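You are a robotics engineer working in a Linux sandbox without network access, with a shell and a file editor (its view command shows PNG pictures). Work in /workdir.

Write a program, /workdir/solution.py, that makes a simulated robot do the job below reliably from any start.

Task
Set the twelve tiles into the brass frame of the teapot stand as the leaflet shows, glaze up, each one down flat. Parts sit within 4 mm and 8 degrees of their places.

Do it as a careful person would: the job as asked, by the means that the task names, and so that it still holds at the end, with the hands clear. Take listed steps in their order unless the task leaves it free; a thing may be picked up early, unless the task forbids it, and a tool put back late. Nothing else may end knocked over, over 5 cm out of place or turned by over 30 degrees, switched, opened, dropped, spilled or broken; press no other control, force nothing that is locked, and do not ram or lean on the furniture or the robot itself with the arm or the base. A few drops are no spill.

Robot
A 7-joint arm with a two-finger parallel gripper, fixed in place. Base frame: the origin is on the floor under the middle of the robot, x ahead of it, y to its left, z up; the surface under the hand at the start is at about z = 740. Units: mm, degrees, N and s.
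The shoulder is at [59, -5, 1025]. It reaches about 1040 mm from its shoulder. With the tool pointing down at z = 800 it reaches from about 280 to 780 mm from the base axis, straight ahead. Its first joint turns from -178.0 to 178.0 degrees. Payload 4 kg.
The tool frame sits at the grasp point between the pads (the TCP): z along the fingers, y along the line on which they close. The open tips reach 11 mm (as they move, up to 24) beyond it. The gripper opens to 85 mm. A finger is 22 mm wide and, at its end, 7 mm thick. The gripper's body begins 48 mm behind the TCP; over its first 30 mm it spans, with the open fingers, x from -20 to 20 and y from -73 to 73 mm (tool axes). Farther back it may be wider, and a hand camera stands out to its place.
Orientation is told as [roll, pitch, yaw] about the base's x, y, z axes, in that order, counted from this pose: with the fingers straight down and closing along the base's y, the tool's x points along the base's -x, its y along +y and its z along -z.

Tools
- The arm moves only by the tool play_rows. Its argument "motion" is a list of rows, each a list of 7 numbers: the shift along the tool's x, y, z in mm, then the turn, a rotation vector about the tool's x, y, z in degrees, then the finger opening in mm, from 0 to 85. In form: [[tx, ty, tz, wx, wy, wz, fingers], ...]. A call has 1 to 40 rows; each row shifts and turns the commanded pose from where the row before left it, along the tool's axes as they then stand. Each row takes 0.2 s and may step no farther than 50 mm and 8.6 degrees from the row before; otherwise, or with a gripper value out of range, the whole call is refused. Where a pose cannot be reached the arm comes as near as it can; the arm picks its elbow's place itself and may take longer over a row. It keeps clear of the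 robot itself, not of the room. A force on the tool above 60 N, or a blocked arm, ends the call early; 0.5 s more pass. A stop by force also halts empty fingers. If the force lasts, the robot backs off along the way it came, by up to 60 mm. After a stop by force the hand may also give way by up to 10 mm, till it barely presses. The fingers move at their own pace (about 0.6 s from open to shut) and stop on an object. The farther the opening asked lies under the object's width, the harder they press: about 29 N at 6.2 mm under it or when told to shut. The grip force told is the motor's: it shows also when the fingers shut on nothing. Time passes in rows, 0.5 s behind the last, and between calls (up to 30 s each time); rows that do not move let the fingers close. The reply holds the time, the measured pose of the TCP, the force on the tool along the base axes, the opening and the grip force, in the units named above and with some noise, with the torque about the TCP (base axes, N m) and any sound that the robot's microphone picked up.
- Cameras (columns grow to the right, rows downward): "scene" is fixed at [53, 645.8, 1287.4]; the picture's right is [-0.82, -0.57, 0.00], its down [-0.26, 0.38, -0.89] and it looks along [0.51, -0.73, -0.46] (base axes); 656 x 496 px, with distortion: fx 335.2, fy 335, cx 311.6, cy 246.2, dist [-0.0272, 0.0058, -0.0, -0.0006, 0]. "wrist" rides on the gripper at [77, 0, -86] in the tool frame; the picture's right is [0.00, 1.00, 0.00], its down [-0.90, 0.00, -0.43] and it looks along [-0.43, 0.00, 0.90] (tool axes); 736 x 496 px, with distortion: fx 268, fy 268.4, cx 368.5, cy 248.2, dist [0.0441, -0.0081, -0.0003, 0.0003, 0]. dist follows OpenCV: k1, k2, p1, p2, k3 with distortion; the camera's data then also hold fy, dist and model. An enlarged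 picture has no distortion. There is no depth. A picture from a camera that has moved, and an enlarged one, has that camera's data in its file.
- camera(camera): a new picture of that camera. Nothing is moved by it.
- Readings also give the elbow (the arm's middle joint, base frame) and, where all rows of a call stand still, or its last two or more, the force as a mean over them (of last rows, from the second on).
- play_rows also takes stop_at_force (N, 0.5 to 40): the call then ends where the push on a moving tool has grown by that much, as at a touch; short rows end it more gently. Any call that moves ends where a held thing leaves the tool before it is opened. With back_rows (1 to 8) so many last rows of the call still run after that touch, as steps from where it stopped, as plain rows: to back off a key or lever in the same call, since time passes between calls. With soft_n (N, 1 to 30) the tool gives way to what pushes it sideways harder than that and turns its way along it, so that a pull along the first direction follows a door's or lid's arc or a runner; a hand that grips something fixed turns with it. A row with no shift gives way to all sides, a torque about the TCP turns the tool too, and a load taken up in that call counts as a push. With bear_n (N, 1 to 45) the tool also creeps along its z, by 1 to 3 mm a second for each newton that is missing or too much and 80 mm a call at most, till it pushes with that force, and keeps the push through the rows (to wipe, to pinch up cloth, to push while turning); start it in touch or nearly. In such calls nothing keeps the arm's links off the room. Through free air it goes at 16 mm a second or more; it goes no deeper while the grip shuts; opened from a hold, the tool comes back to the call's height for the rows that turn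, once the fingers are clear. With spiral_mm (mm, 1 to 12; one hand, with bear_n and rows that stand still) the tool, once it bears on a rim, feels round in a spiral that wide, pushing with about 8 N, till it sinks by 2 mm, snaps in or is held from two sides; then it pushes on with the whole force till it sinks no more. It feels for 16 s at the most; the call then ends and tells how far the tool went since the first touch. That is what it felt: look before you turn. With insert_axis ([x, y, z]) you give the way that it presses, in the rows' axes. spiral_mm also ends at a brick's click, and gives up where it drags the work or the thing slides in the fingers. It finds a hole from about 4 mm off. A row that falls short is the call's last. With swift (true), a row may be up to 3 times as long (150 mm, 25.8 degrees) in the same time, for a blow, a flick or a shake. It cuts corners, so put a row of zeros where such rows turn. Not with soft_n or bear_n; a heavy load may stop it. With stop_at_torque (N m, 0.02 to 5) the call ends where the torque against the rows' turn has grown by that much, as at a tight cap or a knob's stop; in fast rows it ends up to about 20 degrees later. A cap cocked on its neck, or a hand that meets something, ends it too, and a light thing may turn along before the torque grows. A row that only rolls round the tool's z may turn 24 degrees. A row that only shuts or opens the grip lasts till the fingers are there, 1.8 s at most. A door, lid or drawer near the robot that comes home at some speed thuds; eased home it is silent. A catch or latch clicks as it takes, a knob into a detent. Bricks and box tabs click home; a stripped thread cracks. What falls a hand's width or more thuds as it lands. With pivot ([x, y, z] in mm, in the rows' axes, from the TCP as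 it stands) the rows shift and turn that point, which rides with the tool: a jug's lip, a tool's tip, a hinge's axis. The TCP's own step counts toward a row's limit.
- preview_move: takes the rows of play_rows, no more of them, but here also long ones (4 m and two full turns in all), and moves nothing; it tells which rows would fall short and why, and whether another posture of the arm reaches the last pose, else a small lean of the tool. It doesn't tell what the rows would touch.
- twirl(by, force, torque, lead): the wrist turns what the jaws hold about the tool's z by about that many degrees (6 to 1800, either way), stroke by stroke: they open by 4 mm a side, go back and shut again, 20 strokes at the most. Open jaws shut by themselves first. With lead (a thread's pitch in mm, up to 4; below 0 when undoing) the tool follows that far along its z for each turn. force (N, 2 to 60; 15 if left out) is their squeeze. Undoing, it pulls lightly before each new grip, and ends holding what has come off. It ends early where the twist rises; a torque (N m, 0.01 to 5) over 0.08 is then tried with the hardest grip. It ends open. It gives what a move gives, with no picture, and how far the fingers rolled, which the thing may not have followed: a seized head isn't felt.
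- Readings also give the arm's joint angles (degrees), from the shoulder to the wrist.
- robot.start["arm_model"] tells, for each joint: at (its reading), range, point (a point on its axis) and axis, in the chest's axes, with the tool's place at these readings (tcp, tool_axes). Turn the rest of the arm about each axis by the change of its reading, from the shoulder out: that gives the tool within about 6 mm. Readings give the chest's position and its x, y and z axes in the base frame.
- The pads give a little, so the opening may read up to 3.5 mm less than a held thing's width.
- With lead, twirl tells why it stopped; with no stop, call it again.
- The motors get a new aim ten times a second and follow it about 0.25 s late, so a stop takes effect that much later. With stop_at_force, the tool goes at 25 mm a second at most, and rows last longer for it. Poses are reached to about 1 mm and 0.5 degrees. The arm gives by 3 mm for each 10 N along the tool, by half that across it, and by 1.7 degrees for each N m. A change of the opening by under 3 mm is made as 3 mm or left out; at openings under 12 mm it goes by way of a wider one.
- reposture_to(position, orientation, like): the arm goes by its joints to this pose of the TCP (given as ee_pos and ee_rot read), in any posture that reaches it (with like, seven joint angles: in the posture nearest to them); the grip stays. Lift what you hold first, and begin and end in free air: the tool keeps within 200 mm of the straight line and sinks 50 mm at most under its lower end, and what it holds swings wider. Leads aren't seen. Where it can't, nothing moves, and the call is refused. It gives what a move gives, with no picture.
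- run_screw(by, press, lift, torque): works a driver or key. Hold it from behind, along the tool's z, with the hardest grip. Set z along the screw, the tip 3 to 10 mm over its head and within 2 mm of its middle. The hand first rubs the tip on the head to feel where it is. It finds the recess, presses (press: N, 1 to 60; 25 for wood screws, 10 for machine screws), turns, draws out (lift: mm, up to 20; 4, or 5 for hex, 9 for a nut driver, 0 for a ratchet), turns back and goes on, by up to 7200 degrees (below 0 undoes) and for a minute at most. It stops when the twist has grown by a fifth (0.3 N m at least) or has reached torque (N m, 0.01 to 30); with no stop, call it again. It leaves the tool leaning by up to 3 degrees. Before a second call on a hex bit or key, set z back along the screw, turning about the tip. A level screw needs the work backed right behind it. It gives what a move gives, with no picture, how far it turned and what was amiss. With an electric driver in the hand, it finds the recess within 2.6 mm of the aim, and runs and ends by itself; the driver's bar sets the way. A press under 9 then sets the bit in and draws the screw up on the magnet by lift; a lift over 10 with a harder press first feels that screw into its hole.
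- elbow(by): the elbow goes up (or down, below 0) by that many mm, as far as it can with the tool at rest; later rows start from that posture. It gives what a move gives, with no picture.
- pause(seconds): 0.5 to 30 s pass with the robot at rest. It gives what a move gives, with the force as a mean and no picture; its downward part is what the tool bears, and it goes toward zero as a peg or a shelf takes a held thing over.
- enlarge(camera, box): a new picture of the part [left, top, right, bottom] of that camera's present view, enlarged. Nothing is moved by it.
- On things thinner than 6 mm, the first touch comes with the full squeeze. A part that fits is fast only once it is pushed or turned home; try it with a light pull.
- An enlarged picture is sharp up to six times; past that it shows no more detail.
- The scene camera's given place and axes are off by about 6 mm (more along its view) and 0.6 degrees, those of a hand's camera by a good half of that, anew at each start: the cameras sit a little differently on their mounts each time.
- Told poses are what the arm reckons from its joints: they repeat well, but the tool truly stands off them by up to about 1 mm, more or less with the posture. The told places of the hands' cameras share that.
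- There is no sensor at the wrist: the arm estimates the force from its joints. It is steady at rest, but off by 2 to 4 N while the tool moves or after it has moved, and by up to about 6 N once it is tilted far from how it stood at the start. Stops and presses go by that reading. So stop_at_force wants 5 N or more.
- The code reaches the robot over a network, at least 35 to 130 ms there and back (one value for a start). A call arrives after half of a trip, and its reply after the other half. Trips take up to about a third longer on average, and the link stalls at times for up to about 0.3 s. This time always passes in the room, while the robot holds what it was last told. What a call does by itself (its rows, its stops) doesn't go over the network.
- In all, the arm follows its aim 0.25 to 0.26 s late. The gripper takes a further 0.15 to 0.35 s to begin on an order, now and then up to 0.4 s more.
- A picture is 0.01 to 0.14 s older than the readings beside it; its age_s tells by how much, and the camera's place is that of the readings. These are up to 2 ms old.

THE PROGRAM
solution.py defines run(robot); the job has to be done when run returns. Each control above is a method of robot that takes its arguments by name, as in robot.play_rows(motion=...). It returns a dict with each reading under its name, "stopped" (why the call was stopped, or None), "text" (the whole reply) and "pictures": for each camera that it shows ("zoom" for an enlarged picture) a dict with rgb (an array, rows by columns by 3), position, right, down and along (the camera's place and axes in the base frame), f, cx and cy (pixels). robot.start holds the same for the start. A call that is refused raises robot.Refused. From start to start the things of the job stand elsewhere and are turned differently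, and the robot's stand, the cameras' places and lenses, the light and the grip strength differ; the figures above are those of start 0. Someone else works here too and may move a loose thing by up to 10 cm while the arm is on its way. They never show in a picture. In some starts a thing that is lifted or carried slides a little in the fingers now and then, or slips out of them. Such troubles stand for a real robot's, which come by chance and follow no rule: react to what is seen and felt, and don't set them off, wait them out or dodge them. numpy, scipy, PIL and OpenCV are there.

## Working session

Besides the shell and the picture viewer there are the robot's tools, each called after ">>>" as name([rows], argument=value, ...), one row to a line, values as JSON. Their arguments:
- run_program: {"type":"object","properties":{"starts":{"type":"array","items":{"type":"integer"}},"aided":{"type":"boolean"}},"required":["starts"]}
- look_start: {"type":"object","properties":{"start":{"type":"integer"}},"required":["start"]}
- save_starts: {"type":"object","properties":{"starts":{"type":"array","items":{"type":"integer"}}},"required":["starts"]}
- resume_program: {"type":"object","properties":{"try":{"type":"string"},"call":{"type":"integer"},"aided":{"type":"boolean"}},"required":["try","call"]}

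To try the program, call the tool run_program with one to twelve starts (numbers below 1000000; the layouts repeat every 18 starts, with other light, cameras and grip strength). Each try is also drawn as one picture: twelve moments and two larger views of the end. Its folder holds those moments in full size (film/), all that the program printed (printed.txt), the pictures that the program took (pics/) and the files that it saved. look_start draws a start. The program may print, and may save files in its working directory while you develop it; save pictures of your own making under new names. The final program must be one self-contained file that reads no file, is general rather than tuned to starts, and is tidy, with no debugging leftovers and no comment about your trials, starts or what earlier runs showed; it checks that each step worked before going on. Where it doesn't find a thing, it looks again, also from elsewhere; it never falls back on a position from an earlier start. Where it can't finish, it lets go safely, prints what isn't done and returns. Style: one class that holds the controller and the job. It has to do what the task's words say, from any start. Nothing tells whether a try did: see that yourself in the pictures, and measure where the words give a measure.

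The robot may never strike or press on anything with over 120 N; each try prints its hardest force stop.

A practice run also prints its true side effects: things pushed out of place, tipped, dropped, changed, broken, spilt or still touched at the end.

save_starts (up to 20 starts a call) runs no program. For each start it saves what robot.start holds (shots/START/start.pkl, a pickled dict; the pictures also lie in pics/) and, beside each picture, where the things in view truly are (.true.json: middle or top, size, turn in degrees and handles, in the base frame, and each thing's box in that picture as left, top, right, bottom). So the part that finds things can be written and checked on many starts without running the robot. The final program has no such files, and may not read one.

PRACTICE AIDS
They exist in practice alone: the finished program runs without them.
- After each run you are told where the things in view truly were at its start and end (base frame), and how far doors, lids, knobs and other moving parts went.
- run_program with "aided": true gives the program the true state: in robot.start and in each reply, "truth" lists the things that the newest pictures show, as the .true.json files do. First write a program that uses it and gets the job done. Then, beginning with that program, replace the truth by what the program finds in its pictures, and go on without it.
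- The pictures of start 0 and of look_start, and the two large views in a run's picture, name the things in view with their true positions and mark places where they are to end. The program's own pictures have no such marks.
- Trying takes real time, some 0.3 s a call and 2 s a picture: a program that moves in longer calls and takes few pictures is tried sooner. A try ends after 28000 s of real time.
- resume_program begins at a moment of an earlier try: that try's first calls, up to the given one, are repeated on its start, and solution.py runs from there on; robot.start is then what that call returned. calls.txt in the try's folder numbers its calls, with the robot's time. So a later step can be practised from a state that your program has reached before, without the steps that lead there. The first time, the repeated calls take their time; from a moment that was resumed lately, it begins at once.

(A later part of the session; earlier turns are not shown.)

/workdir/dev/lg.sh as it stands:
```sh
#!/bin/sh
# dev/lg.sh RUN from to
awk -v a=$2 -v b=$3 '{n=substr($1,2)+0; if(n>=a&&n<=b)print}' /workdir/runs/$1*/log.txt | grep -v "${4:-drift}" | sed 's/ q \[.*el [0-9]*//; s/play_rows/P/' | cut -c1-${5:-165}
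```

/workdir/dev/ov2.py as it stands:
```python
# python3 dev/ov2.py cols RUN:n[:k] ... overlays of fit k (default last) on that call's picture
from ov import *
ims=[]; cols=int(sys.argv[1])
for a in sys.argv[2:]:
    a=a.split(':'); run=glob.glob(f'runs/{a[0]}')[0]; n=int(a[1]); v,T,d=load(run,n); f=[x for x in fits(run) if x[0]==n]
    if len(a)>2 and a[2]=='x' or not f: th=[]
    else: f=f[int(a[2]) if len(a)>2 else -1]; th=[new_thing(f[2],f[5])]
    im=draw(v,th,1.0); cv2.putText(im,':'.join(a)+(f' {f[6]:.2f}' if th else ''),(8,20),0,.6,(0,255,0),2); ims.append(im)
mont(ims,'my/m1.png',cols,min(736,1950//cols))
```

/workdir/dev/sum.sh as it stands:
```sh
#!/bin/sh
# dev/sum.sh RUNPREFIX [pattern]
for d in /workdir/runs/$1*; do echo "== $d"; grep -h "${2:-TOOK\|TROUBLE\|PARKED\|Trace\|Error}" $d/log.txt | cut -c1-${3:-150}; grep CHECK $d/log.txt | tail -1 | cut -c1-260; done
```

>>> run_program(starts=[10,14,25,5,19,21,22,24,26,27,28,32])

```text
start 10: the program ran to its end; ended at 431 s after 279 calls; force stops 0; side effects: none; picture: runs/017_start10/film.png
truly, at the start (base frame, mm): brass tile frame middle [624.0, 163.0, 752.0], turned 111.0 degrees; black corner tile middle [728.0, -245.0, 747.0], turned 127.0 degrees; teal edge tile middle [663.0, -135.0, 751.0], turned 79.0 degrees; blue star tile middle [584.0, -138.0, 751.0], turned 83.0 degrees; black corner tile middle [723.0, 356.0, 751.0], turned 88.0 degrees; teal edge tile middle [657.0, 354.0, 751.0], turned 79.0 degrees; white star tile middle [578.0, 349.0, 751.0], turned 82.0 degrees; black corner tile middle [727.0, -31.0, 751.0], turned 97.0 degrees; teal edge tile middle [663.0, -35.0, 751.0], turned 98.0 degrees; yellow star tile middle [584.0, -32.0, 751.0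], turned 102.0 degrees; black corner tile middle [810.0, 539.0, 747.0], turned 173.0 degrees; teal edge tile middle [654.0, 457.0, 751.0], turned 92.0 degrees; red star tile middle [576.0, 455.0, 751.0], turned 83.0 degrees; tile leaflet middle [385.0, 181.0, 873.0], turned 91.0 degrees; grey tile tray middle [650.0, -85.0, 745.0], turned 90.0 degrees; brown tile tray middle [643.0, 404.0, 745.0], turned 91.0 degrees
truly, at the end (base frame, mm): brass tile frame middle [624.0, 163.0, 752.0], turned 111.0 degrees; black corner tile middle [651.0, 224.0, 756.0], turned -159.0 degrees; teal edge tile middle [641.0, 119.0, 756.0], turned 21.0 degrees; blue star tile middle [666.0, 145.0, 756.0], turned 110.0 degrees; black corner tile middle [597.0, 102.0, 756.0], turned 21.0 degrees; teal edge tile middle [607.0, 207.0, 756.0], turned -159.0 degrees; white star tile middle [643.0, 203.0, 756.0], turned 68.0 degrees; black corner tile middle [686.0, 136.0, 756.0], turned 111.0 degrees; teal edge tile middle [668.0, 181.0, 756.0], turned 111.0 degrees; yellow star tile middle [585.0, 181.0, 756.0], turned 111.0 degrees; black corner tile middle [563.0, 190.0, 756.0], turned -69.0 degrees; teal edge tile middle [579.0, 145.0, 756.0], turned -69.0 degrees; red star tile middle [608.0, 122.0, 756.0], turned 21.0 degrees; tile leaflet middle [385.0, 181.0, 873.0], turned 91.0 degrees; grey tile tray middle [650.0, -85.0, 745.0], turned 90.0 degrees; brown tile tray middle [643.0, 404.0, 745.0], turned 91.0 degrees
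All twelve tiles are set.
calls 279 robot 431s real 591s

start 14: the program ran to its end; ended at 773 s after 436 calls; force stops 0; side effects: none; picture: runs/017_start14/film.png
truly, at the start (base frame, mm): brass tile frame middle [623.0, 104.0, 752.0], turned 75.0 degrees; black corner tile middle [831.0, -154.0, 747.0], turned -144.0 degrees; teal edge tile middle [650.0, -205.0, 751.0], turned 74.0 degrees; blue star tile middle [571.0, -201.0, 751.0], turned 77.0 degrees; black corner tile middle [730.0, 305.0, 751.0], turned 87.0 degrees; teal edge tile middle [663.0, 305.0, 751.0], turned 78.0 degrees; white star tile middle [584.0, 302.0, 751.0], turned 80.0 degrees; black corner tile middle [723.0, -108.0, 751.0], turned 92.0 degrees; teal edge tile middle [659.0, -105.0, 751.0], turned 93.0 degrees; yellow star tile middle [581.0, -96.0, 751.0], turned 96.0 degrees; black corner tile middle [803.0, 374.0, 747.0], turned -3.0 degrees; teal edge tile middle [663.0, 407.0, 751.0], turned 91.0 degrees; red star tile middle [584.0, 408.0, 751.0], turned 82.0 degrees; grey tile tray middle [642.0, -154.0, 745.0], turned 85.0 degrees
truly, at the end (base frame, mm): brass tile frame middle [623.0, 104.0, 752.0], turned 75.0 degrees; black corner tile middle [565.0, 70.0, 756.0], turned -15.0 degrees; teal edge tile middle [636.0, 150.0, 756.0], turned 165.0 degrees; blue star tile middle [647.0, 67.0, 756.0], turned 120.0 degrees; black corner tile middle [657.0, 46.0, 756.0], turned 75.0 degrees; teal edge tile middle [611.0, 58.0, 756.0], turned -15.0 degrees; white star tile middle [663.0, 126.0, 756.0], turned 74.0 degrees; black corner tile middle [682.0, 138.0, 756.0], turned 165.0 degrees; teal edge tile middle [670.0, 92.0, 756.0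], turned 75.0 degrees; yellow star tile middle [600.0, 142.0, 756.0], turned 120.0 degrees; black corner tile middle [590.0, 162.0, 756.0], turned -105.0 degrees; teal edge tile middle [577.0, 116.0, 756.0], turned -105.0 degrees; red star tile middle [585.0, 81.0, 756.0], turned 29.0 degrees; tile leaflet middle [378.0, 72.0, 873.0], turned 88.0 degrees; grey tile tray middle [642.0, -154.0, 745.0], turned 85.0 degrees; brown tile tray middle [650.0, 355.0, 745.0], turned 90.0 degrees
Looking again: the frame is not where it was.
Looking again: the black corner is not where it was.
Looking again: a move was stopped: stopped in row 6: the held thing left the tool; the commanded pose is now the measured one.
All twelve tiles are set.
calls 436 robot 773s real 1022s

start 25: the program ran to its end; ended at 466 s after 296 calls; force stops 0; side effects: none; picture: runs/017_start25/film.png
truly, at the start (base frame, mm): brass tile frame middle [670.0, 184.0, 752.0], turned 82.0 degrees; black corner tile middle [730.0, -184.0, 751.0], turned 32.0 degrees; teal edge tile middle [660.0, -143.0, 751.0], turned 78.0 degrees; blue star tile middle [582.0, -144.0, 751.0], turned 82.0 degrees; black corner tile middle [730.0, 355.0, 751.0], turned 87.0 degrees; teal edge tile middle [663.0, 355.0, 751.0], turned 78.0 degrees; white star tile middle [584.0, 352.0, 751.0], turned 80.0 degrees; black corner tile middle [727.0, -40.0, 751.0], turned 96.0 degrees; teal edge tile middle [662.0, -42.0, 751.0], turned 97.0 degrees; yellow star tile middle [584.0, -38.0, 751.0], turned 101.0 degrees; black corner tile middle [795.0, 547.0, 747.0], turned -160.0 degrees; teal edge tile middle [663.0, 457.0, 751.0], turned 91.0 degrees; red star tile middle [584.0, 458.0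, 751.0], turned 82.0 degrees; tile leaflet middle [390.0, 97.0, 873.0], turned 91.0 degrees; brown tile tray middle [650.0, 405.0, 745.0], turned 90.0 degrees
truly, at the end (base frame, mm): brass tile frame middle [670.0, 184.0, 752.0], turned 82.0 degrees; black corner tile middle [616.0, 144.0, 756.0], turned -8.0 degrees; teal edge tile middle [678.0, 231.0, 756.0], turned 171.0 degrees; blue star tile middle [696.0, 149.0, 756.0], turned 127.0 degrees; black corner tile middle [711.0, 130.0, 756.0], turned 80.0 degrees; teal edge tile middle [664.0, 138.0, 756.0], turned -8.0 degrees; white star tile middle [707.0, 212.0, 756.0], turned 81.0 degrees; black corner tile middle [725.0, 225.0, 756.0], turned 172.0 degrees; teal edge tile middle [717.0, 178.0, 756.0], turned 81.0 degrees; yellow star tile middle [645.0, 221.0, 756.0], turned 127.0 degrees; black corner tile middle [630.0, 239.0, 756.0], turned -98.0 degrees; teal edge tile middle [624.0, 192.0, 756.0], turned -98.0 degrees; red star tile middle [636.0, 158.0, 756.0], turned 37.0 degrees; brown tile tray middle [650.0, 405.0, 745.0], turned 90.0 degrees; tile leaflet middle [390.0, 97.0, 873.0], turned 91.0 degrees; grey tile tray middle [649.0, -93.0, 745.0], turned 89.0 degrees
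All twelve tiles are set.
calls 296 robot 466s real 626s

start 5: the program ran to its end; ended at 463 s after 304 calls; force stops 0; side effects: none; picture: runs/017_start5/film.png
truly, at the start (base frame, mm): brass tile frame middle [618.0, 161.0, 752.0], turned 96.0 degrees; black corner tile middle [738.0, -140.0, 751.0], turned -113.0 degrees; teal edge tile middle [663.0, -135.0, 751.0], turned 79.0 degrees; blue star tile middle [584.0, -138.0, 751.0], turned 83.0 degrees; black corner tile middle [730.0, 355.0, 751.0], turned 87.0 degrees; teal edge tile middle [663.0, 355.0, 751.0], turned 78.0 degrees; white star tile middle [584.0, 352.0, 751.0], turned 80.0 degrees; black corner tile middle [727.0, -31.0, 751.0], turned 97.0 degrees; teal edge tile middle [663.0, -35.0, 751.0], turned 98.0 degrees; yellow star tile middle [584.0, -32.0, 751.0], turned 102.0 degrees; black corner tile middle [770.0, 569.0, 747.0], turned -12.0 degrees; teal edge tile middle [663.0, 457.0, 751.0], turned 91.0 degrees; red star tile middle [584.0, 458.0, 751.0], turned 82.0 degrees; tile leaflet middle [389.0, 161.0, 873.0], turned 85.0 degrees; brown tile tray middle [650.0, 405.0, 745.0], turned 90.0 degrees
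truly, at the end (base frame, mm): brass tile frame middle [618.0, 161.0, 752.0], turned 96.0 degrees; black corner tile middle [576.0, 109.0, 756.0], turned 6.0 degrees; teal edge tile middle [613.0, 208.0, 756.0], turned -174.0 degrees; blue star tile middle [652.0, 132.0, 756.0], turned 141.0 degrees; black corner tile middle [670.0, 119.0, 756.0], turned 96.0 degrees; teal edge tile middle [624.0, 114.0, 756.0], turned 6.0 degrees; white star tile middle [646.0, 196.0, 756.0], turned 95.0 degrees; black corner tile middle [660.0, 214.0, 756.0], turned -174.0 degrees; teal edge tile middle [666.0, 166.0, 756.0], turned 97.0 degrees; yellow star tile middle [584.0, 188.0, 756.0], turned 145.0 degrees; black corner tile middle [565.0, 202.0, 756.0], turned -84.0 degrees; teal edge tile middle [572.0, 155.0, 756.0], turned -83.0 degrees; red star tile middle [591.0, 127.0, 756.0], turned 52.0 degrees; tile leaflet middle [389.0, 161.0, 873.0], turned 85.0 degrees; grey tile tray middle [650.0, -85.0, 745.0], turned 90.0 degrees; brown tile tray middle [650.0, 405.0, 745.0], turned 90.0 degrees
All twelve tiles are set.
calls 304 robot 463s real 629s

start 19: the program ran to its end; ended at 466 s after 292 calls; force stops 0; side effects: none; picture: runs/017_start19/film.png
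truly, at the start (base frame, mm): brass tile frame middle [646.0, 102.0, 752.0], turned 92.0 degrees; black corner tile middle [709.0, -234.0, 751.0], turned -124.0 degrees; teal edge tile middle [646.0, -184.0, 751.0], turned 77.0 degrees; blue star tile middle [567.0, -185.0, 751.0], turned 81.0 degrees; black corner tile middle [730.0, 305.0, 751.0], turned 87.0 degrees; teal edge tile middle [663.0, 305.0, 751.0], turned 78.0 degrees; white star tile middle [584.0, 302.0, 751.0], turned 80.0 degrees; black corner tile middle [713.0, -82.0, 751.0], turned 96.0 degrees; teal edge tile middle [649.0, -84.0, 751.0], turned 97.0 degrees; yellow star tile middle [570.0, -79.0, 751.0], turned 100.0 degrees; black corner tile middle [735.0, 406.0, 751.0], turned -179.0 degrees; teal edge tile middle [663.0, 407.0, 751.0], turned 91.0 degrees; red star tile middle [584.0, 408.0, 751.0], turned 82.0 degrees; tile leaflet middle [385.0, 121.0, 873.0], turned 89.0 degrees; brown tile tray middle [650.0, 355.0, 745.0], turned 90.0 degrees
truly, at the end (base frame, mm): brass tile frame middle [646.0, 102.0, 752.0], turned 92.0 degrees; black corner tile middle [600.0, 52.0, 756.0], turned 2.0 degrees; teal edge tile middle [645.0, 149.0, 756.0], turned -178.0 degrees; blue star tile middle [680.0, 73.0, 756.0], turned 137.0 degrees; black corner tile middle [695.0, 57.0, 756.0], turned 92.0 degrees; teal edge tile middle [648.0, 54.0, 756.0], turned 2.0 degrees; white star tile middle [677.0, 134.0, 756.0], turned 92.0 degrees; black corner tile middle [693.0, 151.0, 756.0], turned -178.0 degrees; teal edge tile middle [694.0, 103.0, 756.0], turned 92.0 degrees; yellow star tile middle [616.0, 132.0, 756.0], turned 136.0 degrees; black corner tile middle [597.0, 148.0, 756.0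], turned -88.0 degrees; teal edge tile middle [599.0, 100.0, 756.0], turned -89.0 degrees; red star tile middle [616.0, 69.0, 756.0], turned 42.0 degrees; tile leaflet middle [385.0, 121.0, 873.0], turned 89.0 degrees; grey tile tray middle [634.0, -134.0, 745.0], turned 88.0 degrees; brown tile tray middle [650.0, 355.0, 745.0], turned 90.0 degrees
All twelve tiles are set.
calls 292 robot 466s real 626s

start 21: the program ran to its end; ended at 488 s after 308 calls; force stops 0; side effects: none; picture: runs/017_start21/film.png
truly, at the start (base frame, mm): brass tile frame middle [624.0, 167.0, 752.0], turned -66.0 degrees; black corner tile middle [742.0, -241.0, 747.0], turned -6.0 degrees; teal edge tile middle [663.0, -135.0, 751.0], turned 79.0 degrees; blue star tile middle [584.0, -138.0, 751.0], turned 83.0 degrees; black corner tile middle [730.0, 355.0, 751.0], turned 87.0 degrees; teal edge tile middle [663.0, 355.0, 751.0], turned 78.0 degrees; white star tile middle [584.0, 352.0, 751.0], turned 80.0 degrees; black corner tile middle [727.0, -31.0, 751.0], turned 97.0 degrees; teal edge tile middle [663.0, -35.0, 751.0], turned 98.0 degrees; yellow star tile middle [584.0, -32.0, 751.0], turned 102.0 degrees; black corner tile middle [803.0, 453.0, 747.0], turned 93.0 degrees; teal edge tile middle [663.0, 457.0, 751.0], turned 91.0 degrees; red star tile middle [584.0, 458.0, 751.0], turned 82.0 degrees; tile leaflet middle [388.0, 117.0, 873.0], turned 92.0 degrees; grey tile tray middle [650.0, -85.0, 745.0], turned 90.0 degrees
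truly, at the end (base frame, mm): brass tile frame middle [624.0, 167.0, 752.0], turned -66.0 degrees; black corner tile middle [561.0, 192.0, 756.0], turned -66.0 degrees; teal edge tile middle [642.0, 124.0, 756.0], turned 24.0 degrees; blue star tile middle [664.0, 151.0, 756.0], turned 114.0 degrees; black corner tile middle [600.0, 105.0, 756.0], turned 22.0 degrees; teal edge tile middle [603.0, 210.0, 756.0], turned -156.0 degrees; white star tile middle [639.0, 209.0, 756.0], turned 69.0 degrees; black corner tile middle [687.0, 143.0, 756.0], turned 114.0 degrees; teal edge tile middle [667.0, 187.0, 756.0], turned 114.0 degrees; yellow star tile middle [580.0, 184.0, 756.0], turned 114.0 degrees; black corner tile middle [648.0, 230.0, 756.0], turned -156.0 degrees; teal edge tile middle [581.0, 148.0, 756.0], turned -66.0 degrees; red star tile middle [609.0, 126.0, 756.0], turned 23.0 degrees; tile leaflet middle [388.0, 117.0, 873.0], turned 92.0 degrees; grey tile tray middle [650.0, -85.0, 745.0], turned 90.0 degrees; brown tile tray middle [650.0, 405.0, 745.0], turned 90.0 degrees
All twelve tiles are set.
calls 308 robot 488s real 672s

start 22: the program ran to its end; ended at 467 s after 298 calls; force stops 0; side effects: none; picture: runs/017_start22/film.png
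truly, at the start (base frame, mm): brass tile frame middle [645.0, 109.0, 752.0], turned 88.0 degrees; black corner tile middle [723.0, -296.0, 747.0], turned -129.0 degrees; teal edge tile middle [652.0, -192.0, 751.0], turned 80.0 degrees; blue star tile middle [573.0, -196.0, 751.0], turned 83.0 degrees; black corner tile middle [716.0, 304.0, 751.0], turned 90.0 degrees; teal edge tile middle [650.0, 300.0, 751.0], turned 81.0 degrees; white star tile middle [571.0, 293.0, 751.0], turned 83.0 degrees; black corner tile middle [715.0, -87.0, 751.0], turned 98.0 degrees; teal edge tile middle [651.0, -91.0, 751.0], turned 99.0 degrees; yellow star tile middle [572.0, -90.0, 751.0], turned 102.0 degrees; black corner tile middle [730.0, 362.0, 751.0], turned -88.0 degrees; teal edge tile middle [644.0, 403.0, 751.0], turned 94.0 degrees; red star tile middle [566.0, 399.0, 751.0], turned 85.0 degrees; tile leaflet middle [382.0, 116.0, 873.0], turned 92.0 degrees; brown tile tray middle [634.0, 349.0, 745.0], turned 93.0 degrees
truly, at the end (base frame, mm): brass tile frame middle [645.0, 109.0, 752.0], turned 88.0 degrees; black corner tile middle [599.0, 158.0, 756.0], turned -91.0 degrees; teal edge tile middle [646.0, 156.0, 756.0], turned 178.0 degrees; blue star tile middle [673.0, 76.0, 756.0], turned 132.0 degrees; black corner tile middle [596.0, 62.0, 756.0], turned -1.0 degrees; teal edge tile middle [643.0, 61.0, 756.0], turned -2.0 degrees; white star tile middle [676.0, 138.0, 756.0], turned 89.0 degrees; black corner tile middle [694.0, 156.0, 756.0], turned 178.0 degrees; teal edge tile middle [693.0, 108.0, 756.0], turned 89.0 degrees; yellow star tile middle [613.0, 141.0, 756.0], turned 135.0 degrees; black corner tile middle [691.0, 60.0, 756.0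], turned 89.0 degrees; teal edge tile middle [598.0, 110.0, 756.0], turned -91.0 degrees; red star tile middle [613.0, 78.0, 756.0], turned 86.0 degrees; tile leaflet middle [382.0, 116.0, 873.0], turned 92.0 degrees; grey tile tray middle [638.0, -142.0, 745.0], turned 91.0 degrees; brown tile tray middle [634.0, 349.0, 745.0], turned 93.0 degrees
All twelve tiles are set.
calls 298 robot 467s real 644s

start 24: the program ran to its end; ended at 532 s after 324 calls; force stops 0; side effects: none; picture: runs/017_start24/film.png
truly, at the start (base frame, mm): brass tile frame middle [637.0, 119.0, 752.0], turned 180.0 degrees; black corner tile middle [835.0, -250.0, 747.0], turned 43.0 degrees; teal edge tile middle [663.0, -185.0, 751.0], turned 79.0 degrees; blue star tile middle [584.0, -188.0, 751.0], turned 83.0 degrees; black corner tile middle [730.0, 305.0, 751.0], turned 87.0 degrees; teal edge tile middle [663.0, 305.0, 751.0], turned 78.0 degrees; white star tile middle [584.0, 302.0, 751.0], turned 80.0 degrees; black corner tile middle [727.0, -81.0, 751.0], turned 97.0 degrees; teal edge tile middle [663.0, -85.0, 751.0], turned 98.0 degrees; yellow star tile middle [584.0, -82.0, 751.0], turned 102.0 degrees; black corner tile middle [709.0, 387.0, 751.0], turned -19.0 degrees; teal edge tile middle [663.0, 407.0, 751.0], turned 91.0 degrees; red star tile middle [584.0, 408.0, 751.0], turned 82.0 degrees; tile leaflet middle [385.0, 134.0, 873.0], turned 96.0 degrees; brown tile tray middle [650.0, 355.0, 745.0], turned 90.0 degrees
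truly, at the end (base frame, mm): brass tile frame middle [637.0, 119.0, 752.0], turned 180.0 degrees; black corner tile middle [590.0, 167.0, 756.0], turned -91.0 degrees; teal edge tile middle [637.0, 72.0, 756.0], turned 0.0 degrees; blue star tile middle [669.0, 88.0, 756.0], turned 134.0 degrees; black corner tile middle [685.0, 71.0, 756.0], turned 92.0 degrees; teal edge tile middle [637.0, 167.0, 756.0], turned 180.0 degrees; white star tile middle [668.0, 150.0, 756.0], turned 89.0 degrees; black corner tile middle [685.0, 167.0, 756.0], turned 180.0 degrees; teal edge tile middle [685.0, 118.0, 756.0], turned 90.0 degrees; yellow star tile middle [607.0, 150.0, 756.0], turned 136.0 degrees; black corner tile middle [590.0, 72.0, 756.0], turned 0.0 degrees; teal edge tile middle [590.0, 119.0, 756.0], turned -90.0 degrees; red star tile middle [607.0, 88.0, 756.0], turned 45.0 degrees; tile leaflet middle [385.0, 134.0, 873.0], turned 96.0 degrees; brown tile tray middle [650.0, 355.0, 745.0], turned 90.0 degrees; grey tile tray middle [650.0, -135.0, 745.0], turned 90.0 degrees
Looking again: the teal edge is not where it was.
All twelve tiles are set.
calls 324 robot 532s real 737s

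start 26: the program ran to its end; ended at 564 s after 311 calls; force stops 0; side effects: none; picture: runs/017_start26/film.png
truly, at the start (base frame, mm): brass tile frame middle [619.0, -21.0, 752.0], turned -87.0 degrees; black corner tile middle [519.0, 341.0, 751.0], turned -85.0 degrees; teal edge tile middle [594.0, 299.0, 751.0], turned -99.0 degrees; blue star tile middle [673.0, 306.0, 751.0], turned -95.0 degrees; black corner tile middle [520.0, -206.0, 751.0], turned -93.0 degrees; teal edge tile middle [587.0, -205.0, 751.0], turned -102.0 degrees; white star tile middle [666.0, -202.0, 751.0], turned -100.0 degrees; black corner tile middle [534.0, 193.0, 751.0], turned -80.0 degrees; teal edge tile middle [598.0, 199.0, 751.0], turned -79.0 degrees; yellow star tile middle [677.0, 200.0, 751.0], turned -76.0 degrees; black corner tile middle [448.0, -356.0, 747.0], turned 96.0 degrees; teal edge tile middle [587.0, -308.0, 751.0], turned -89.0 degrees; red star tile middle [666.0, -308.0, 751.0], turned -98.0 degrees; brown tile tray middle [600.0, -255.0, 745.0], turned -90.0 degrees
truly, at the end (base frame, mm): brass tile frame middle [619.0, -21.0, 752.0], turned -87.0 degrees; black corner tile middle [664.0, 30.0, 756.0], turned -177.0 degrees; teal edge tile middle [572.0, -23.0, 756.0], turned -87.0 degrees; blue star tile middle [587.0, 8.0, 756.0], turned -132.0 degrees; black corner tile middle [569.0, 25.0, 756.0], turned -88.0 degrees; teal edge tile middle [666.0, -19.0, 756.0], turned 93.0 degrees; white star tile middle [589.0, -52.0, 756.0], turned -87.0 degrees; black corner tile middle [574.0, -70.0, 756.0], turned 2.0 degrees; teal edge tile middle [621.0, -68.0, 756.0], turned 3.0 degrees; yellow star tile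 middle [650.0, -51.0, 756.0], turned -133.0 degrees; black corner tile middle [669.0, -66.0, 756.0], turned 92.0 degrees; teal edge tile middle [616.0, 27.0, 756.0], turned -178.0 degrees; red star tile middle [647.0, 13.0, 756.0], turned -86.0 degrees; brown tile tray middle [600.0, -255.0, 745.0], turned -90.0 degrees; tile leaflet middle [871.0, -4.0, 873.0], turned -86.0 degrees; grey tile tray middle [609.0, 250.0, 745.0], turned -88.0 degrees
Looking again: the teal edge is not where it was.
All twelve tiles are set.
calls 311 robot 564s real 739s

start 27: the program ran to its end; ended at 456 s after 301 calls; force stops 0; side effects: none; picture: runs/017_start27/film.png
truly, at the start (base frame, mm): brass tile frame middle [629.0, 83.0, 752.0], turned 96.0 degrees; black corner tile middle [797.0, -210.0, 747.0], turned -94.0 degrees; teal edge tile middle [663.0, -235.0, 751.0], turned 79.0 degrees; blue star tile middle [584.0, -238.0, 751.0], turned 83.0 degrees; black corner tile middle [730.0, 255.0, 751.0], turned 87.0 degrees; teal edge tile middle [663.0, 255.0, 751.0], turned 78.0 degrees; white star tile middle [584.0, 252.0, 751.0], turned 80.0 degrees; black corner tile middle [727.0, -131.0, 751.0], turned 97.0 degrees; teal edge tile middle [663.0, -135.0, 751.0], turned 98.0 degrees; yellow star tile middle [584.0, -132.0, 751.0], turned 102.0 degrees; black corner tile middle [779.0, 451.0, 747.0], turned 8.0 degrees; teal edge tile middle [663.0, 357.0, 751.0], turned 91.0 degrees; red star tile middle [584.0, 358.0, 751.0], turned 82.0 degrees; grey tile tray middle [650.0, -185.0, 745.0], turned 90.0 degrees; tile leaflet middle [372.0, 57.0, 873.0], turned 91.0 degrees
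truly, at the end (base frame, mm): brass tile frame middle [629.0, 83.0, 752.0], turned 96.0 degrees; black corner tile middle [587.0, 32.0, 756.0], turned 6.0 degrees; teal edge tile middle [625.0, 130.0, 756.0], turned -174.0 degrees; blue star tile middle [662.0, 54.0, 756.0], turned 96.0 degrees; black corner tile middle [682.0, 41.0, 756.0], turned 96.0 degrees; teal edge tile middle [633.0, 36.0, 756.0], turned 5.0 degrees; white star tile middle [659.0, 118.0, 756.0], turned 95.0 degrees; black corner tile middle [673.0, 136.0, 756.0], turned -174.0 degrees; teal edge tile middle [677.0, 88.0, 756.0], turned 96.0 degrees; yellow star tile middle [597.0, 111.0, 756.0], turned 140.0 degrees; black corner tile middle [578.0, 125.0, 756.0], turned -84.0 degrees; teal edge tile middle [583.0, 78.0, 756.0], turned -85.0 degrees; red star tile middle [602.0, 49.0, 756.0], turned 52.0 degrees; tile leaflet middle [372.0, 57.0, 873.0], turned 91.0 degrees; brown tile tray middle [650.0, 305.0, 745.0], turned 90.0 degrees; grey tile tray middle [650.0, -185.0, 745.0], turned 90.0 degrees
All twelve tiles are set.
calls 301 robot 456s real 617s

start 28: the program ran to its end; ended at 593 s after 376 calls; force stops 0; side effects: none; picture: runs/017_start28/film.png
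truly, at the start (base frame, mm): brass tile frame middle [624.0, 163.0, 752.0], turned 111.0 degrees; black corner tile middle [729.0, -245.0, 747.0], turned 127.0 degrees; teal edge tile middle [663.0, -135.0, 751.0], turned 79.0 degrees; blue star tile middle [584.0, -138.0, 751.0], turned 83.0 degrees; black corner tile middle [723.0, 356.0, 751.0], turned 88.0 degrees; teal edge tile middle [657.0, 354.0, 751.0], turned 79.0 degrees; white star tile middle [578.0, 349.0, 751.0], turned 82.0 degrees; black corner tile middle [727.0, -31.0, 751.0], turned 97.0 degrees; teal edge tile middle [663.0, -34.0, 751.0], turned 98.0 degrees; yellow star tile middle [584.0, -32.0, 751.0], turned 102.0 degrees; black corner tile middle [810.0, 540.0, 747.0], turned 173.0 degrees; teal edge tile middle [654.0, 457.0, 751.0], turned 92.0 degrees; red star tile middle [575.0, 455.0, 751.0], turned 83.0 degrees; tile leaflet middle [385.0, 181.0, 873.0], turned 91.0 degrees; brown tile tray middle [643.0, 404.0, 745.0], turned 91.0 degrees
truly, at the end (base frame, mm): brass tile frame middle [624.0, 163.0, 752.0], turned 111.0 degrees; black corner tile middle [651.0, 226.0, 756.0], turned -158.0 degrees; teal edge tile middle [641.0, 119.0, 756.0], turned 21.0 degrees; blue star tile middle [665.0, 146.0, 756.0], turned 112.0 degrees; black corner tile middle [597.0, 103.0, 756.0], turned 22.0 degrees; teal edge tile middle [606.0, 208.0, 756.0], turned -159.0 degrees; white star tile middle [641.0, 203.0, 756.0], turned 66.0 degrees; black corner tile middle [686.0, 136.0, 756.0], turned 111.0 degrees; teal edge tile middle [668.0, 181.0, 756.0], turned 112.0 degrees; yellow star tile middle [583.0, 181.0, 756.0], turned 112.0 degrees; black corner tile middle [562.0,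 191.0, 756.0], turned -69.0 degrees; teal edge tile middle [579.0, 146.0, 756.0], turned -69.0 degrees; red star tile middle [608.0, 123.0, 756.0], turned 22.0 degrees; tile leaflet middle [385.0, 181.0, 873.0], turned 91.0 degrees; grey tile tray middle [650.0, -85.0, 745.0], turned 90.0 degrees; brown tile tray middle [643.0, 404.0, 745.0], turned 91.0 degrees
Looking again: the tile does not go into its seat.
All twelve tiles are set.
calls 376 robot 592s real 811s

start 32: the program ran to its end; ended at 582 s after 350 calls; force stops 0; side effects: none; picture: runs/017_start32/film.png
truly, at the start (base frame, mm): brass tile frame middle [623.0, 104.0, 752.0], turned 75.0 degrees; black corner tile middle [831.0, -154.0, 747.0], turned -144.0 degrees; teal edge tile middle [650.0, -205.0, 751.0], turned 74.0 degrees; blue star tile middle [571.0, -201.0, 751.0], turned 77.0 degrees; black corner tile middle [730.0, 305.0, 751.0], turned 87.0 degrees; teal edge tile middle [663.0, 305.0, 751.0], turned 78.0 degrees; white star tile middle [584.0, 302.0, 751.0], turned 80.0 degrees; black corner tile middle [723.0, -108.0, 751.0], turned 92.0 degrees; teal edge tile middle [659.0, -105.0, 751.0], turned 93.0 degrees; yellow star tile middle [581.0, -96.0, 751.0], turned 96.0 degrees; black corner tile middle [803.0, 374.0, 747.0], turned -3.0 degrees; teal edge tile middle [663.0, 407.0, 751.0], turned 91.0 degrees; red star tile middle [584.0, 408.0, 751.0], turned 82.0 degrees; grey tile tray middle [642.0, -154.0, 745.0], turned 85.0 degrees; tile leaflet middle [378.0, 72.0, 873.0], turned 88.0 degrees
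truly, at the end (base frame, mm): brass tile frame middle [623.0, 104.0, 752.0], turned 75.0 degrees; black corner tile middle [565.0, 70.0, 756.0], turned -18.0 degrees; teal edge tile middle [635.0, 150.0, 756.0], turned 164.0 degrees; blue star tile middle [647.0, 66.0, 756.0], turned 120.0 degrees; black corner tile middle [657.0, 45.0, 756.0], turned 75.0 degrees; teal edge tile middle [611.0, 58.0, 756.0], turned -15.0 degrees; white star tile middle [661.0, 127.0, 756.0], turned 74.0 degrees; black corner tile middle [682.0, 137.0, 756.0], turned 166.0 degrees; teal edge tile middle [670.0, 91.0, 756.0], turned 75.0 degrees; yellow star tile middle [602.0, 143.0, 756.0], turned 119.0 degrees; black corner tile middle [590.0, 162.0, 756.0], turned -104.0 degrees; teal edge tile middle [578.0, 116.0, 756.0], turned -105.0 degrees; red star tile middle [584.0, 81.0, 756.0], turned 28.0 degrees; tile leaflet middle [378.0, 72.0, 873.0], turned 88.0 degrees; grey tile tray middle [642.0, -154.0, 745.0], turned 85.0 degrees; brown tile tray middle [650.0, 355.0, 745.0], turned 90.0 degrees
Looking again: the black corner is not where it was.
All twelve tiles are set.
calls 350 robot 582s real 773s
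```

```bash
cd /workdir && ls runs/017_start14 | grep -v "pkl" ; cat dev/truth.py; ls dev; dev/sum.sh 017_start14 "TROUBLE\|PARKED\|FALLEN\|NUDGED\|TOUCH" 220; dev/sum.sh 017_start28 "TROUBLE\|PARKED\|FALLEN\|NUDGED\|TOOK" 200
```

```text
calls.txt
film
film.png
log.txt
pics
printed.txt
solution.py
import json,glob,pickle,numpy as np
def rundir(s): return f'runs/006_start{s}' if s<12 else f'runs/007_start{s}'
def truth(s):
    th={}
    for c in ('scene','wrist'):
        for t in json.load(open(f'shots/{s}/pics/000_{c}.true.json'))['things']:
            if 'yaw' in t: th[(t['name'],tuple(t['centre']))]=t
    L=list(th.values())
    extra={0:(872,-15,-87)}
    if s in extra: L.append(dict(name='tile leaflet',centre=[extra[s][0],extra[s][1],873],yaw=extra[s][2]))
    return L
def pic(s,n): return pickle.load(open(f'{rundir(s)}/{n}.pkl','rb'))['pic']
allfit.py
base.py
build.sh
crop.py
ed.py
elb.py
ex1.py
ex2.py
ex3.py
ff.py
ff2.py
ff3.py
geo.py
lg.sh
lib.py
mont.py
ov.py
ov2.py
sc.py
sum.sh
t1.py
t10.py
t2.py
t3.py
t4.py
t5.py
t6.py
t7.py
t8.py
t9.py
truth.py
wr.py
x1.py
x2.py
x_drop.py
x_grip.py
x_steps.py
== /workdir/runs/017_start14
[15 29s] TOUCH [624.41 105.56 763.7 ] 764.0158333394428
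[69 129s] TROUBLE in insert the frame is not where it was
[89 166s] FALLEN corner [('(801.88 372.92 756.97 y-2.9 t0.9)', 0.87), ('(728.57 304.01 764.51 y87.5 t3.1)', 0.85), ('(659.58 288.97 758.62 y167.1 t13.0)', 0.64), ('(666.42 318.63 760.62 y79.1 t12.3)', 0.64), ('(763.07 25
[125 256s] TROUBLE in take the black corner is not where it was
[143 291s] FALLEN corner [('(826.60 -207.41 752.75 y-142.5 t1.0)', 0.93), ('(776.68 -194.46 748.55 y-5.0 t14.2)', 0.61), ('(810.74 -184.12 753.24 y126.5 t3.9)', 0.53), ('(772.94 -232.61 739.93 y-102.2 t98.9)', 0.52), ('(
[173 370s] PARKED (700.93 -159.26 759.02 y84.8 t0.0)
[210 428s] PARKED (633.88 353.99 759.01 y-89.8 t0.0)
[345 625s] TROUBLE in insert a move was stopped: stopped in row 6: the held thing left the tool; the commanded pose is now the measured one
[359 648s] FALLEN star [('(611.45 -111.16 758.64 y101.8 t0.4)', 0.82)] 15s
[433 768s] TOUCH [646.25 66.2 765.28] 764.2158333394427
[435 770s] CHECK 12 c+0.9-0.4/0.96 c+0.1+0.2/0.94 c-0.4+0.3/0.98 s-0.5+0.8/0.93 e+0.3-0.2/0.94 e+0.3-0.8/0.98 e-0.1-0.0/0.93 e-0.0+0.5/0.93 c-0.2-0.6/0.98 s+1.3-1.1/0.86 s+0.3-1.1/0.94 s-1.1+0.5/0.87 J
== /workdir/runs/017_start28
[50 104s] TOOK black (727.81 -31.10 759.12 y97.4 t0.0) grip 40.4 cost -21 lean 0 hold [-0.46 -0.2 17.08]
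[71 133s] TOOK black (729.12 -245.23 755.11 y127.1 t0.0) grip 40.4 cost -17 lean 5 hold [-1.27 -0.3 16.24]
[91 161s] TOOK black (723.60 356.18 759.12 y88.4 t0.0) grip 7.68 cost 13 lean 10 hold [ 7.27 -10.45 18.75]
[112 191s] TOOK black (809.93 538.47 755.12 y173.0 t0.0) grip 40.4 cost 16 lean 45 hold [-0.75 0.29 15.75]
[122 206s] PARKED (613.21 402.07 759.12 y91.1 t0.0)
[129 221s] TOOK black (614.58 402.11 759.12 y91.0 t0.0) grip 40.4 cost -16 lean 0 hold [-0.06 -0.15 16.48]
[150 251s] TOOK black (564.95 189.64 766.08 y-67.0 t3.2) grip 40.4 cost -20 lean 0 hold [-0.3 0.23 16.65]
[190 295s] TROUBLE in insert the tile does not go into its seat
[208 327s] FALLEN corner [('(564.58 189.87 764.55 y-68.7 t2.4)', 0.9), ('(556.47 206.50 742.60 y51.6 t94.0)', 0.64), ('(594.45 108.27 760.85 y21.1 t11.6)', 0.57), ('(621.66 103.95 756.99 y28.3 t46.8)'
[225 381s] TOOK teal (663.41 -34.38 759.12 y98.5 t0.0) grip 16.76 cost -32 lean 0 hold [ 5.71 0.49 13.78]
[243 405s] TOOK teal (663.62 -135.35 759.11 y78.8 t0.0) grip 16.76 cost -33 lean 0 hold [ 6.66 0.08 13.99]
[262 431s] TOOK teal (657.24 353.98 759.12 y79.0 t0.0) grip 16.76 cost -30 lean 0 hold [ 5.75 -0.05 13.78]
[281 460s] TOOK teal (654.63 456.50 759.13 y92.2 t0.0) grip 16.76 cost -20 lean 10 hold [ 6.22 0.24 16.71]
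[308 502s] TOOK yellow (584.64 -32.15 759.12 y11.7 t0.0) grip 55.0 cost -24 lean 0 hold [ 0.55 0.51 13.68]
[325 525s] TOOK blue (584.48 -138.05 759.12 y37.6 t0.0) grip 55.0 cost -23 lean 0 hold [ 0.06 0.12 14.48]
[345 552s] TOOK white (578.28 349.05 759.13 y36.5 t0.0) grip 55.0 cost -23 lean 0 hold [-0.08 0.14 14.17]
[363 576s] TOOK red (576.29 454.73 759.11 y38.3 t0.0) grip 55.0 cost -23 lean 0 hold [-0.21 -0.48 14.09]
[375 590s] CHECK 12 c-0.3-0.7/0.98 c+0.5-0.5/0.97 c+0.8-0.3/0.95 c+0.2-0.0/0.98 s-0.0+0.0/0.95 e+0.1-0.4/0.96 s-0.4-1.4/0.94 e-0.8-0.1/0.95 s-0.9-1.4/0.87 s-0.5+0.6/0.96 e+0.8+0.2/0.95 e+0.0+0.7/0.91 J
```

View /workdir/runs/017_start14/film.png

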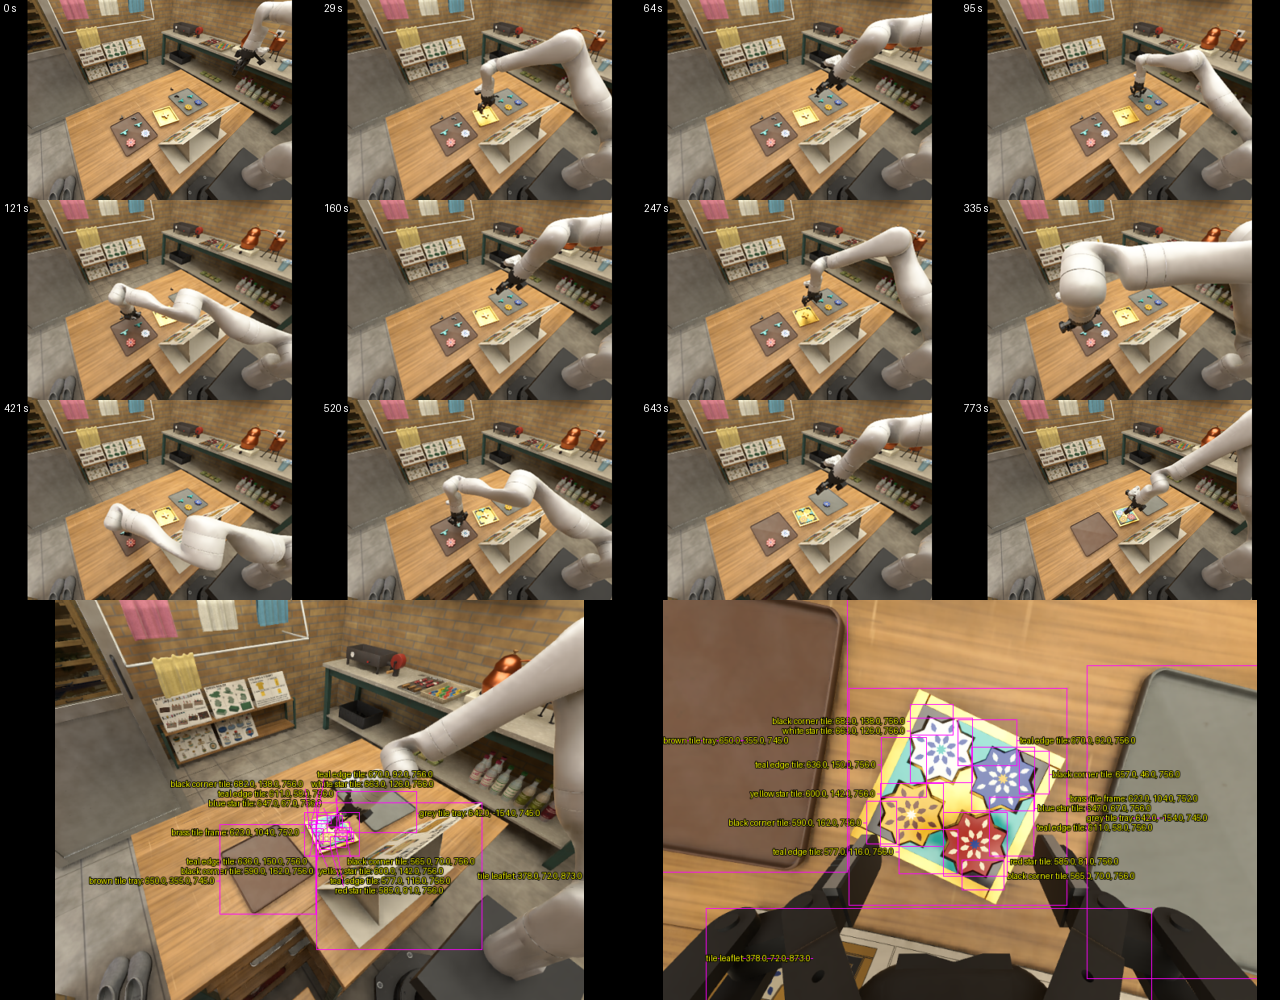

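```bash
cd /workdir && export OMP_NUM_THREADS=1 OPENBLAS_NUM_THREADS=1; dev/lg.sh 017_start14 64 72; echo; dev/lg.sh 017_start28 130 168 drift 200; python3 dev/ov2.py 4 017_start14:69 $(for n in $(ls runs/017_start28/v1[3-5]*.pkl | sed 's/.*v0*\([0-9]*\).pkl/\1/' | head -7); do echo 017_start28:$n; done)
```

```text
[64 120s] P 2  [727.2, 307.4, 792.0] [0.0, 20.2, 132.2] w 52.8 f [0.0, -4.0, 1.0]   0.9
[65 121s] P 7 F [727.4, 307.2, 775.7] [0.0, 20.2, 132.2] w 52.8 f [-0.1, -4.2, 2.4]   1.7
[66 123s] P 3  [727.4, 307.1, 775.9] [0.0, 20.2, 132.2] w 40.3 f [-0.2, -4.3, 2.4]   2.6
[66 125s] TOOK black (729.10 305.16 758.99 y87.3 t0.0) grip 40.4 cost 2 lean 20 hold [-3.41 0.04 16.76]
[67 125s] P 4  [727.5, 307.2, 804.5] [0.0, 20.2, 132.2] w 40.3 f [-0.1, -4.2, -1.7]   1.8
[68 126s] P 11  [657.2, 47.1, 803.3] [0.0, 20.1, 120.2] w 40.3 f [0.6, -2.4, -0.4]   3.7
[69 129s] fit see_frame frame 0.00 (622.84 103.58 763.75 y75.2 t0.0) d [ 0.2 0.65 -0.44 0. -0. 0.05] 
[69 129s] TROUBLE in insert the frame is not where it was
[70 129s] P 2  [657.1, 47.0, 804.2] [0.0, 20.1, 120.2] w 40.3 f [0.1, -2.2, -0.2]   1.3
[71 130s] P 11  [726.7, 308.2, 855.7] [-0.1, 20.1, 132.4] w 40.3 f [0.7, -3.2, 1.5]   3.4
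[72 133s] elbow 0  [726.8, 307.9, 856.1] [-0.1, 20.1, 132.4] w 40.3 f [0.8, -3.2, 1.6]   1.0

[130 221s] P 4  [614.0, 402.1, 803.0] [0.0, 0.3, -44.2] w 40.4 f [0.3, -0.7, 0.1]   1.7
[131 222s] P 22  [563.0, 189.9, 803.1] [0.0, 0.3, 155.8] w 40.4 f [-1.1, -0.9, 0.9]   6.9
[132 227s] fit see_frame frame 0.95 (624.26 163.36 764.03 y111.4 t0.0) d [-0.04 -0.19 0.05 -0.02 0. 0.13] 
[133 227s] fit see_heldL corner 0.93 (563.03 189.89 786.62 y-68.7 t0.0) d [ 0.11 -0.1 0.01 -0. 0. 0.2 ] SEAT [ 0.53 0.3 22.59 -0. 0. -0.19]
[133 227s] fit see_heldF corner 0.99 (564.63 189.16 788.72 y-68.8 t0.2) d [ 1.37 1.13 2.1 0.09 -0.14 0.2 ] SEAT [ 1.79 1.53 24.69 0.09 -0.14 -0.19]
[134 227s] P 3 F [562.7, 190.9, 796.6] [0.0, 0.3, 155.9] w 40.4 f [-1.2, -0.2, 1.7]   1.8
[135 229s] P 4 F [562.3, 190.6, 797.3] [0.0, 0.3, 155.9] w 40.4 f [0.0, -1.0, 0.8]   1.9
[136 230s] P 4 F [562.3, 190.5, 797.2] [0.0, 0.3, 155.9] w 40.4 f [-0.8, -0.1, 0.1]   1.7
[137 232s] P 8 F [562.6, 189.6, 779.7] [0.0, 0.3, 156.3] w 40.4 f [-1.8, 1.6, 2.7]   2.8
[138 234s] fit see_heldL corner 0.92 (562.68 189.65 763.23 y-68.1 t0.0) d [-0.04 0.07 0.01 -0. 0. 0.12] SEAT [ 0.63 -0.11 -0.8 -0. 0.01 0.43]
[138 234s] fit see_heldF corner 0.97 (564.17 188.98 765.14 y-68.3 t0.2) d [ 1.14 1.2 1.92 -0.15 0.16 -0.03] SEAT [ 1.79 1.03 1.11 -0.15 0.16 0.28]
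[139 234s] P 4 F [562.6, 191.0, 779.4] [0.0, 0.3, 155.9] w 40.4 f [-0.4, 1.0, 1.3]   2.4
[140 236s] P 4 F [562.2, 190.2, 779.5] [0.0, 0.2, 155.9] w 40.4 f [-1.5, 0.1, 1.4]   2.3
[141 237s] P 3  [562.3, 190.2, 778.6] [0.0, 0.2, 155.9] w 47.2 f [-1.0, 0.3, 1.1]   1.9
[142 238s] P 4  [562.4, 189.9, 791.5] [0.0, 0.2, 155.9] w 47.2 f [-1.8, -0.4, 0.2]   1.0
[143 240s] P 3  [562.2, 189.9, 819.3] [0.0, 0.3, 155.9] w 85.2 f [-1.2, -0.6, 1.1]   1.4
[144 241s] P 7  [593.7, 154.2, 818.2] [0.0, 25.0, -163.6] w 85.2 f [-0.5, -1.9, -1.4]   1.5
[145 243s] fit see_frame frame 0.98 (624.11 163.47 763.74 y111.4 t0.0) d [ 0.16 0.1 -0.29 0.02 0.03 -0.08] 
[145 243s] fit inspectL corner 0.97 (686.55 136.35 763.74 y111.3 t0.0) d [-0.11 -0.04 0. -0. 0. -0.05] SEAT [-0.4 -0.67 0. -0. 0. -0.1 ]
[145 243s] fit inspectL corner 0.98 (651.39 225.83 763.74 y-158.4 t0.0) d [-0.09 -0.04 0. -0. 0. -0.02] SEAT [-0.52 -0.54 0. -0. 0. 0.26]
[145 243s] fit inspectL corner 0.95 (597.10 102.30 763.74 y21.7 t0.0) d [-0.05 -0.06 0. 0. 0. -0.01] SEAT [0.17 0.46 0. 0. 0. 0.38]
[145 243s] fit inspectL corner 0.88 (563.30 189.46 763.74 y-68.4 t0.0) d [ 1.13 0.69 0. -0. -0. 0.14] SEAT [ 1.26 0.43 0. -0. -0. 0.26]
[145 243s] fit inspectF corner 0.95 (564.36 189.24 766.08 y-67.3 t3.2) d [ 1.72 1.59 2.35 -2. -2.47 1.19] SEAT [ 1.84 1.33 2.35 -2. -2.48 1.31]
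[145 243s] CHECK 3 c-0.4-0.7/0.97 c+0.5-0.5/0.98 c+0.5-0.2/0.95 c!-1.8-1.3/0.95 J 1.4 3.3 1.9 1.9
[146 243s] P 7  [564.8, 190.0, 818.3] [3.2, 0.2, 157.5] w 52.4 f [-1.5, -1.9, 0.1]   2.0
[147 246s] fit takeL corner 0.95 (564.95 189.64 766.08 y-67.0 t3.2) d [-0.14 0.7 0.03 0.02 -0.01 0.28] SEAT [ 1.69 2.03 2.34 -1.99 -2.48 1.59]
[148 246s] P 2  [565.1, 190.6, 798.7] [3.2, 0.1, 158.1] w 52.4 f [-1.0, -0.1, -0.1]   0.8
[149 247s] P 7 F [565.4, 190.7, 782.2] [3.2, 0.1, 158.1] w 52.4 f [-2.9, 1.8, 1.2]   1.3
[150 249s] P 3  [565.5, 190.6, 782.7] [3.0, 0.5, 158.1] w 40.4 f [-0.9, -0.1, 2.3]   1.9
[150 251s] TOOK black (564.95 189.64 766.08 y-67.0 t3.2) grip 40.4 cost -20 lean 0 hold [-0.3 0.23 16.65]
[151 251s] P 4  [565.2, 190.5, 804.4] [3.0, 0.5, 158.1] w 40.4 f [-1.9, -0.6, 0.3]   1.7
[152 252s] P 2  [562.9, 190.7, 803.8] [-0.3, 0.4, 156.2] w 40.4 f [-1.5, 0.2, 1.8]   1.2
[153 253s] fit see_frame frame 0.95 (624.32 163.52 764.06 y111.4 t0.0) d [-0.03 -0.22 0.32 -0.01 0.02 0.04] 
[154 253s] fit see_heldL corner 0.87 (563.69 191.01 787.14 y-68.3 t0.2) d [ 0.03 1.08 -0.01 0. 0.01 0.63] SEAT [-0.11 1.18 23.08 0.23 -0.03 0.3 ]
[154 253s] fit see_heldF corner 0.96 (562.93 190.86 786.23 y-70.0 t3.3) d [-0.11 0.31 -0.92 1.82 2.65 -1.09] SEAT [-0.25 0.41 22.17 2.06 2.61 -1.42]
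[155 253s] P 3 F [561.5, 189.9, 797.1] [-0.1, 0.3, 155.8] w 40.4 f [-2.1, -1.2, 0.0]   1.6
[156 255s] P 4 F [561.9, 190.2, 797.6] [-0.2, 0.3, 155.8] w 40.4 f [-0.5, -0.8, 0.5]   1.7
[157 256s] P 8 F [562.7, 189.8, 783.8] [-0.2, 0.3, 155.8] w 40.4 f [-1.3, -0.2, 1.9] stopped in row 8: the force on the tool changed by as much as was asked; the commanded pose now lies on the row's l
[158 258s] P 4  [562.1, 190.9, 804.3] [-0.2, 0.4, 155.8] w 40.4 f [-1.9, -0.6, -1.3]   1.8
[159 260s] P 2  [562.0, 190.6, 803.9] [-0.2, 0.3, 155.8] w 40.4 f [-1.9, -0.6, -1.3]   1.1
[160 261s] fit see_frame frame 0.95 (624.50 163.46 764.12 y111.4 t0.0) d [-0.12 -0.14 0.05 -0. 0.04 0. ] 
[161 261s] fit see_heldL corner 0.88 (562.79 190.49 787.24 y-68.6 t0.1) d [ 0.39 -0.12 -0. 0. 0.01 0.12] SEAT [-0.08 0. 23.13 0.1 -0.02 0.01]
[161 261s] fit see_heldF corner 0.97 (562.12 190.33 786.51 y-70.3 t3.1) d [ 0.29 -0.8 -0.73 2.02 2.34 -1.67] SEAT [-0.18 -0.68 22.4 2.12 2.31 -1.78]
[162 261s] P 4 F [562.0, 190.1, 797.4] [-0.2, 0.3, 155.8] w 40.4 f [-1.0, -0.8, 1.4]   1.6
[163 262s] P 4 F [561.7, 189.9, 797.7] [-0.2, 0.3, 155.8] w 40.4 f [-0.5, -0.8, 0.7]   1.4
[164 264s] P 4 F [562.1, 190.1, 797.5] [-0.1, -0.1, 155.8] w 40.4 f [0.1, -2.5, -1.9]   1.5
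[165 265s] P 4 F [562.3, 190.6, 797.7] [-0.1, -0.1, 155.8] w 40.4 f [1.6, -0.6, 0.1]   1.5
[166 266s] P 8 F [562.4, 190.0, 783.6] [0.1, 0.4, 155.8] w 40.4 f [-0.6, 0.6, 0.8] stopped in row 8: the force on the tool changed by as much as was asked; the commanded pose now lies on the row's lin
[167 269s] P 4  [563.1, 190.3, 804.1] [0.0, 0.4, 155.8] w 40.4 f [-2.0, 0.2, 0.9]   1.7
[168 270s] P 2  [561.8, 191.0, 803.6] [0.0, 0.4, 155.8] w 40.4 f [-1.1, -0.4, 0.1]   1.1
```

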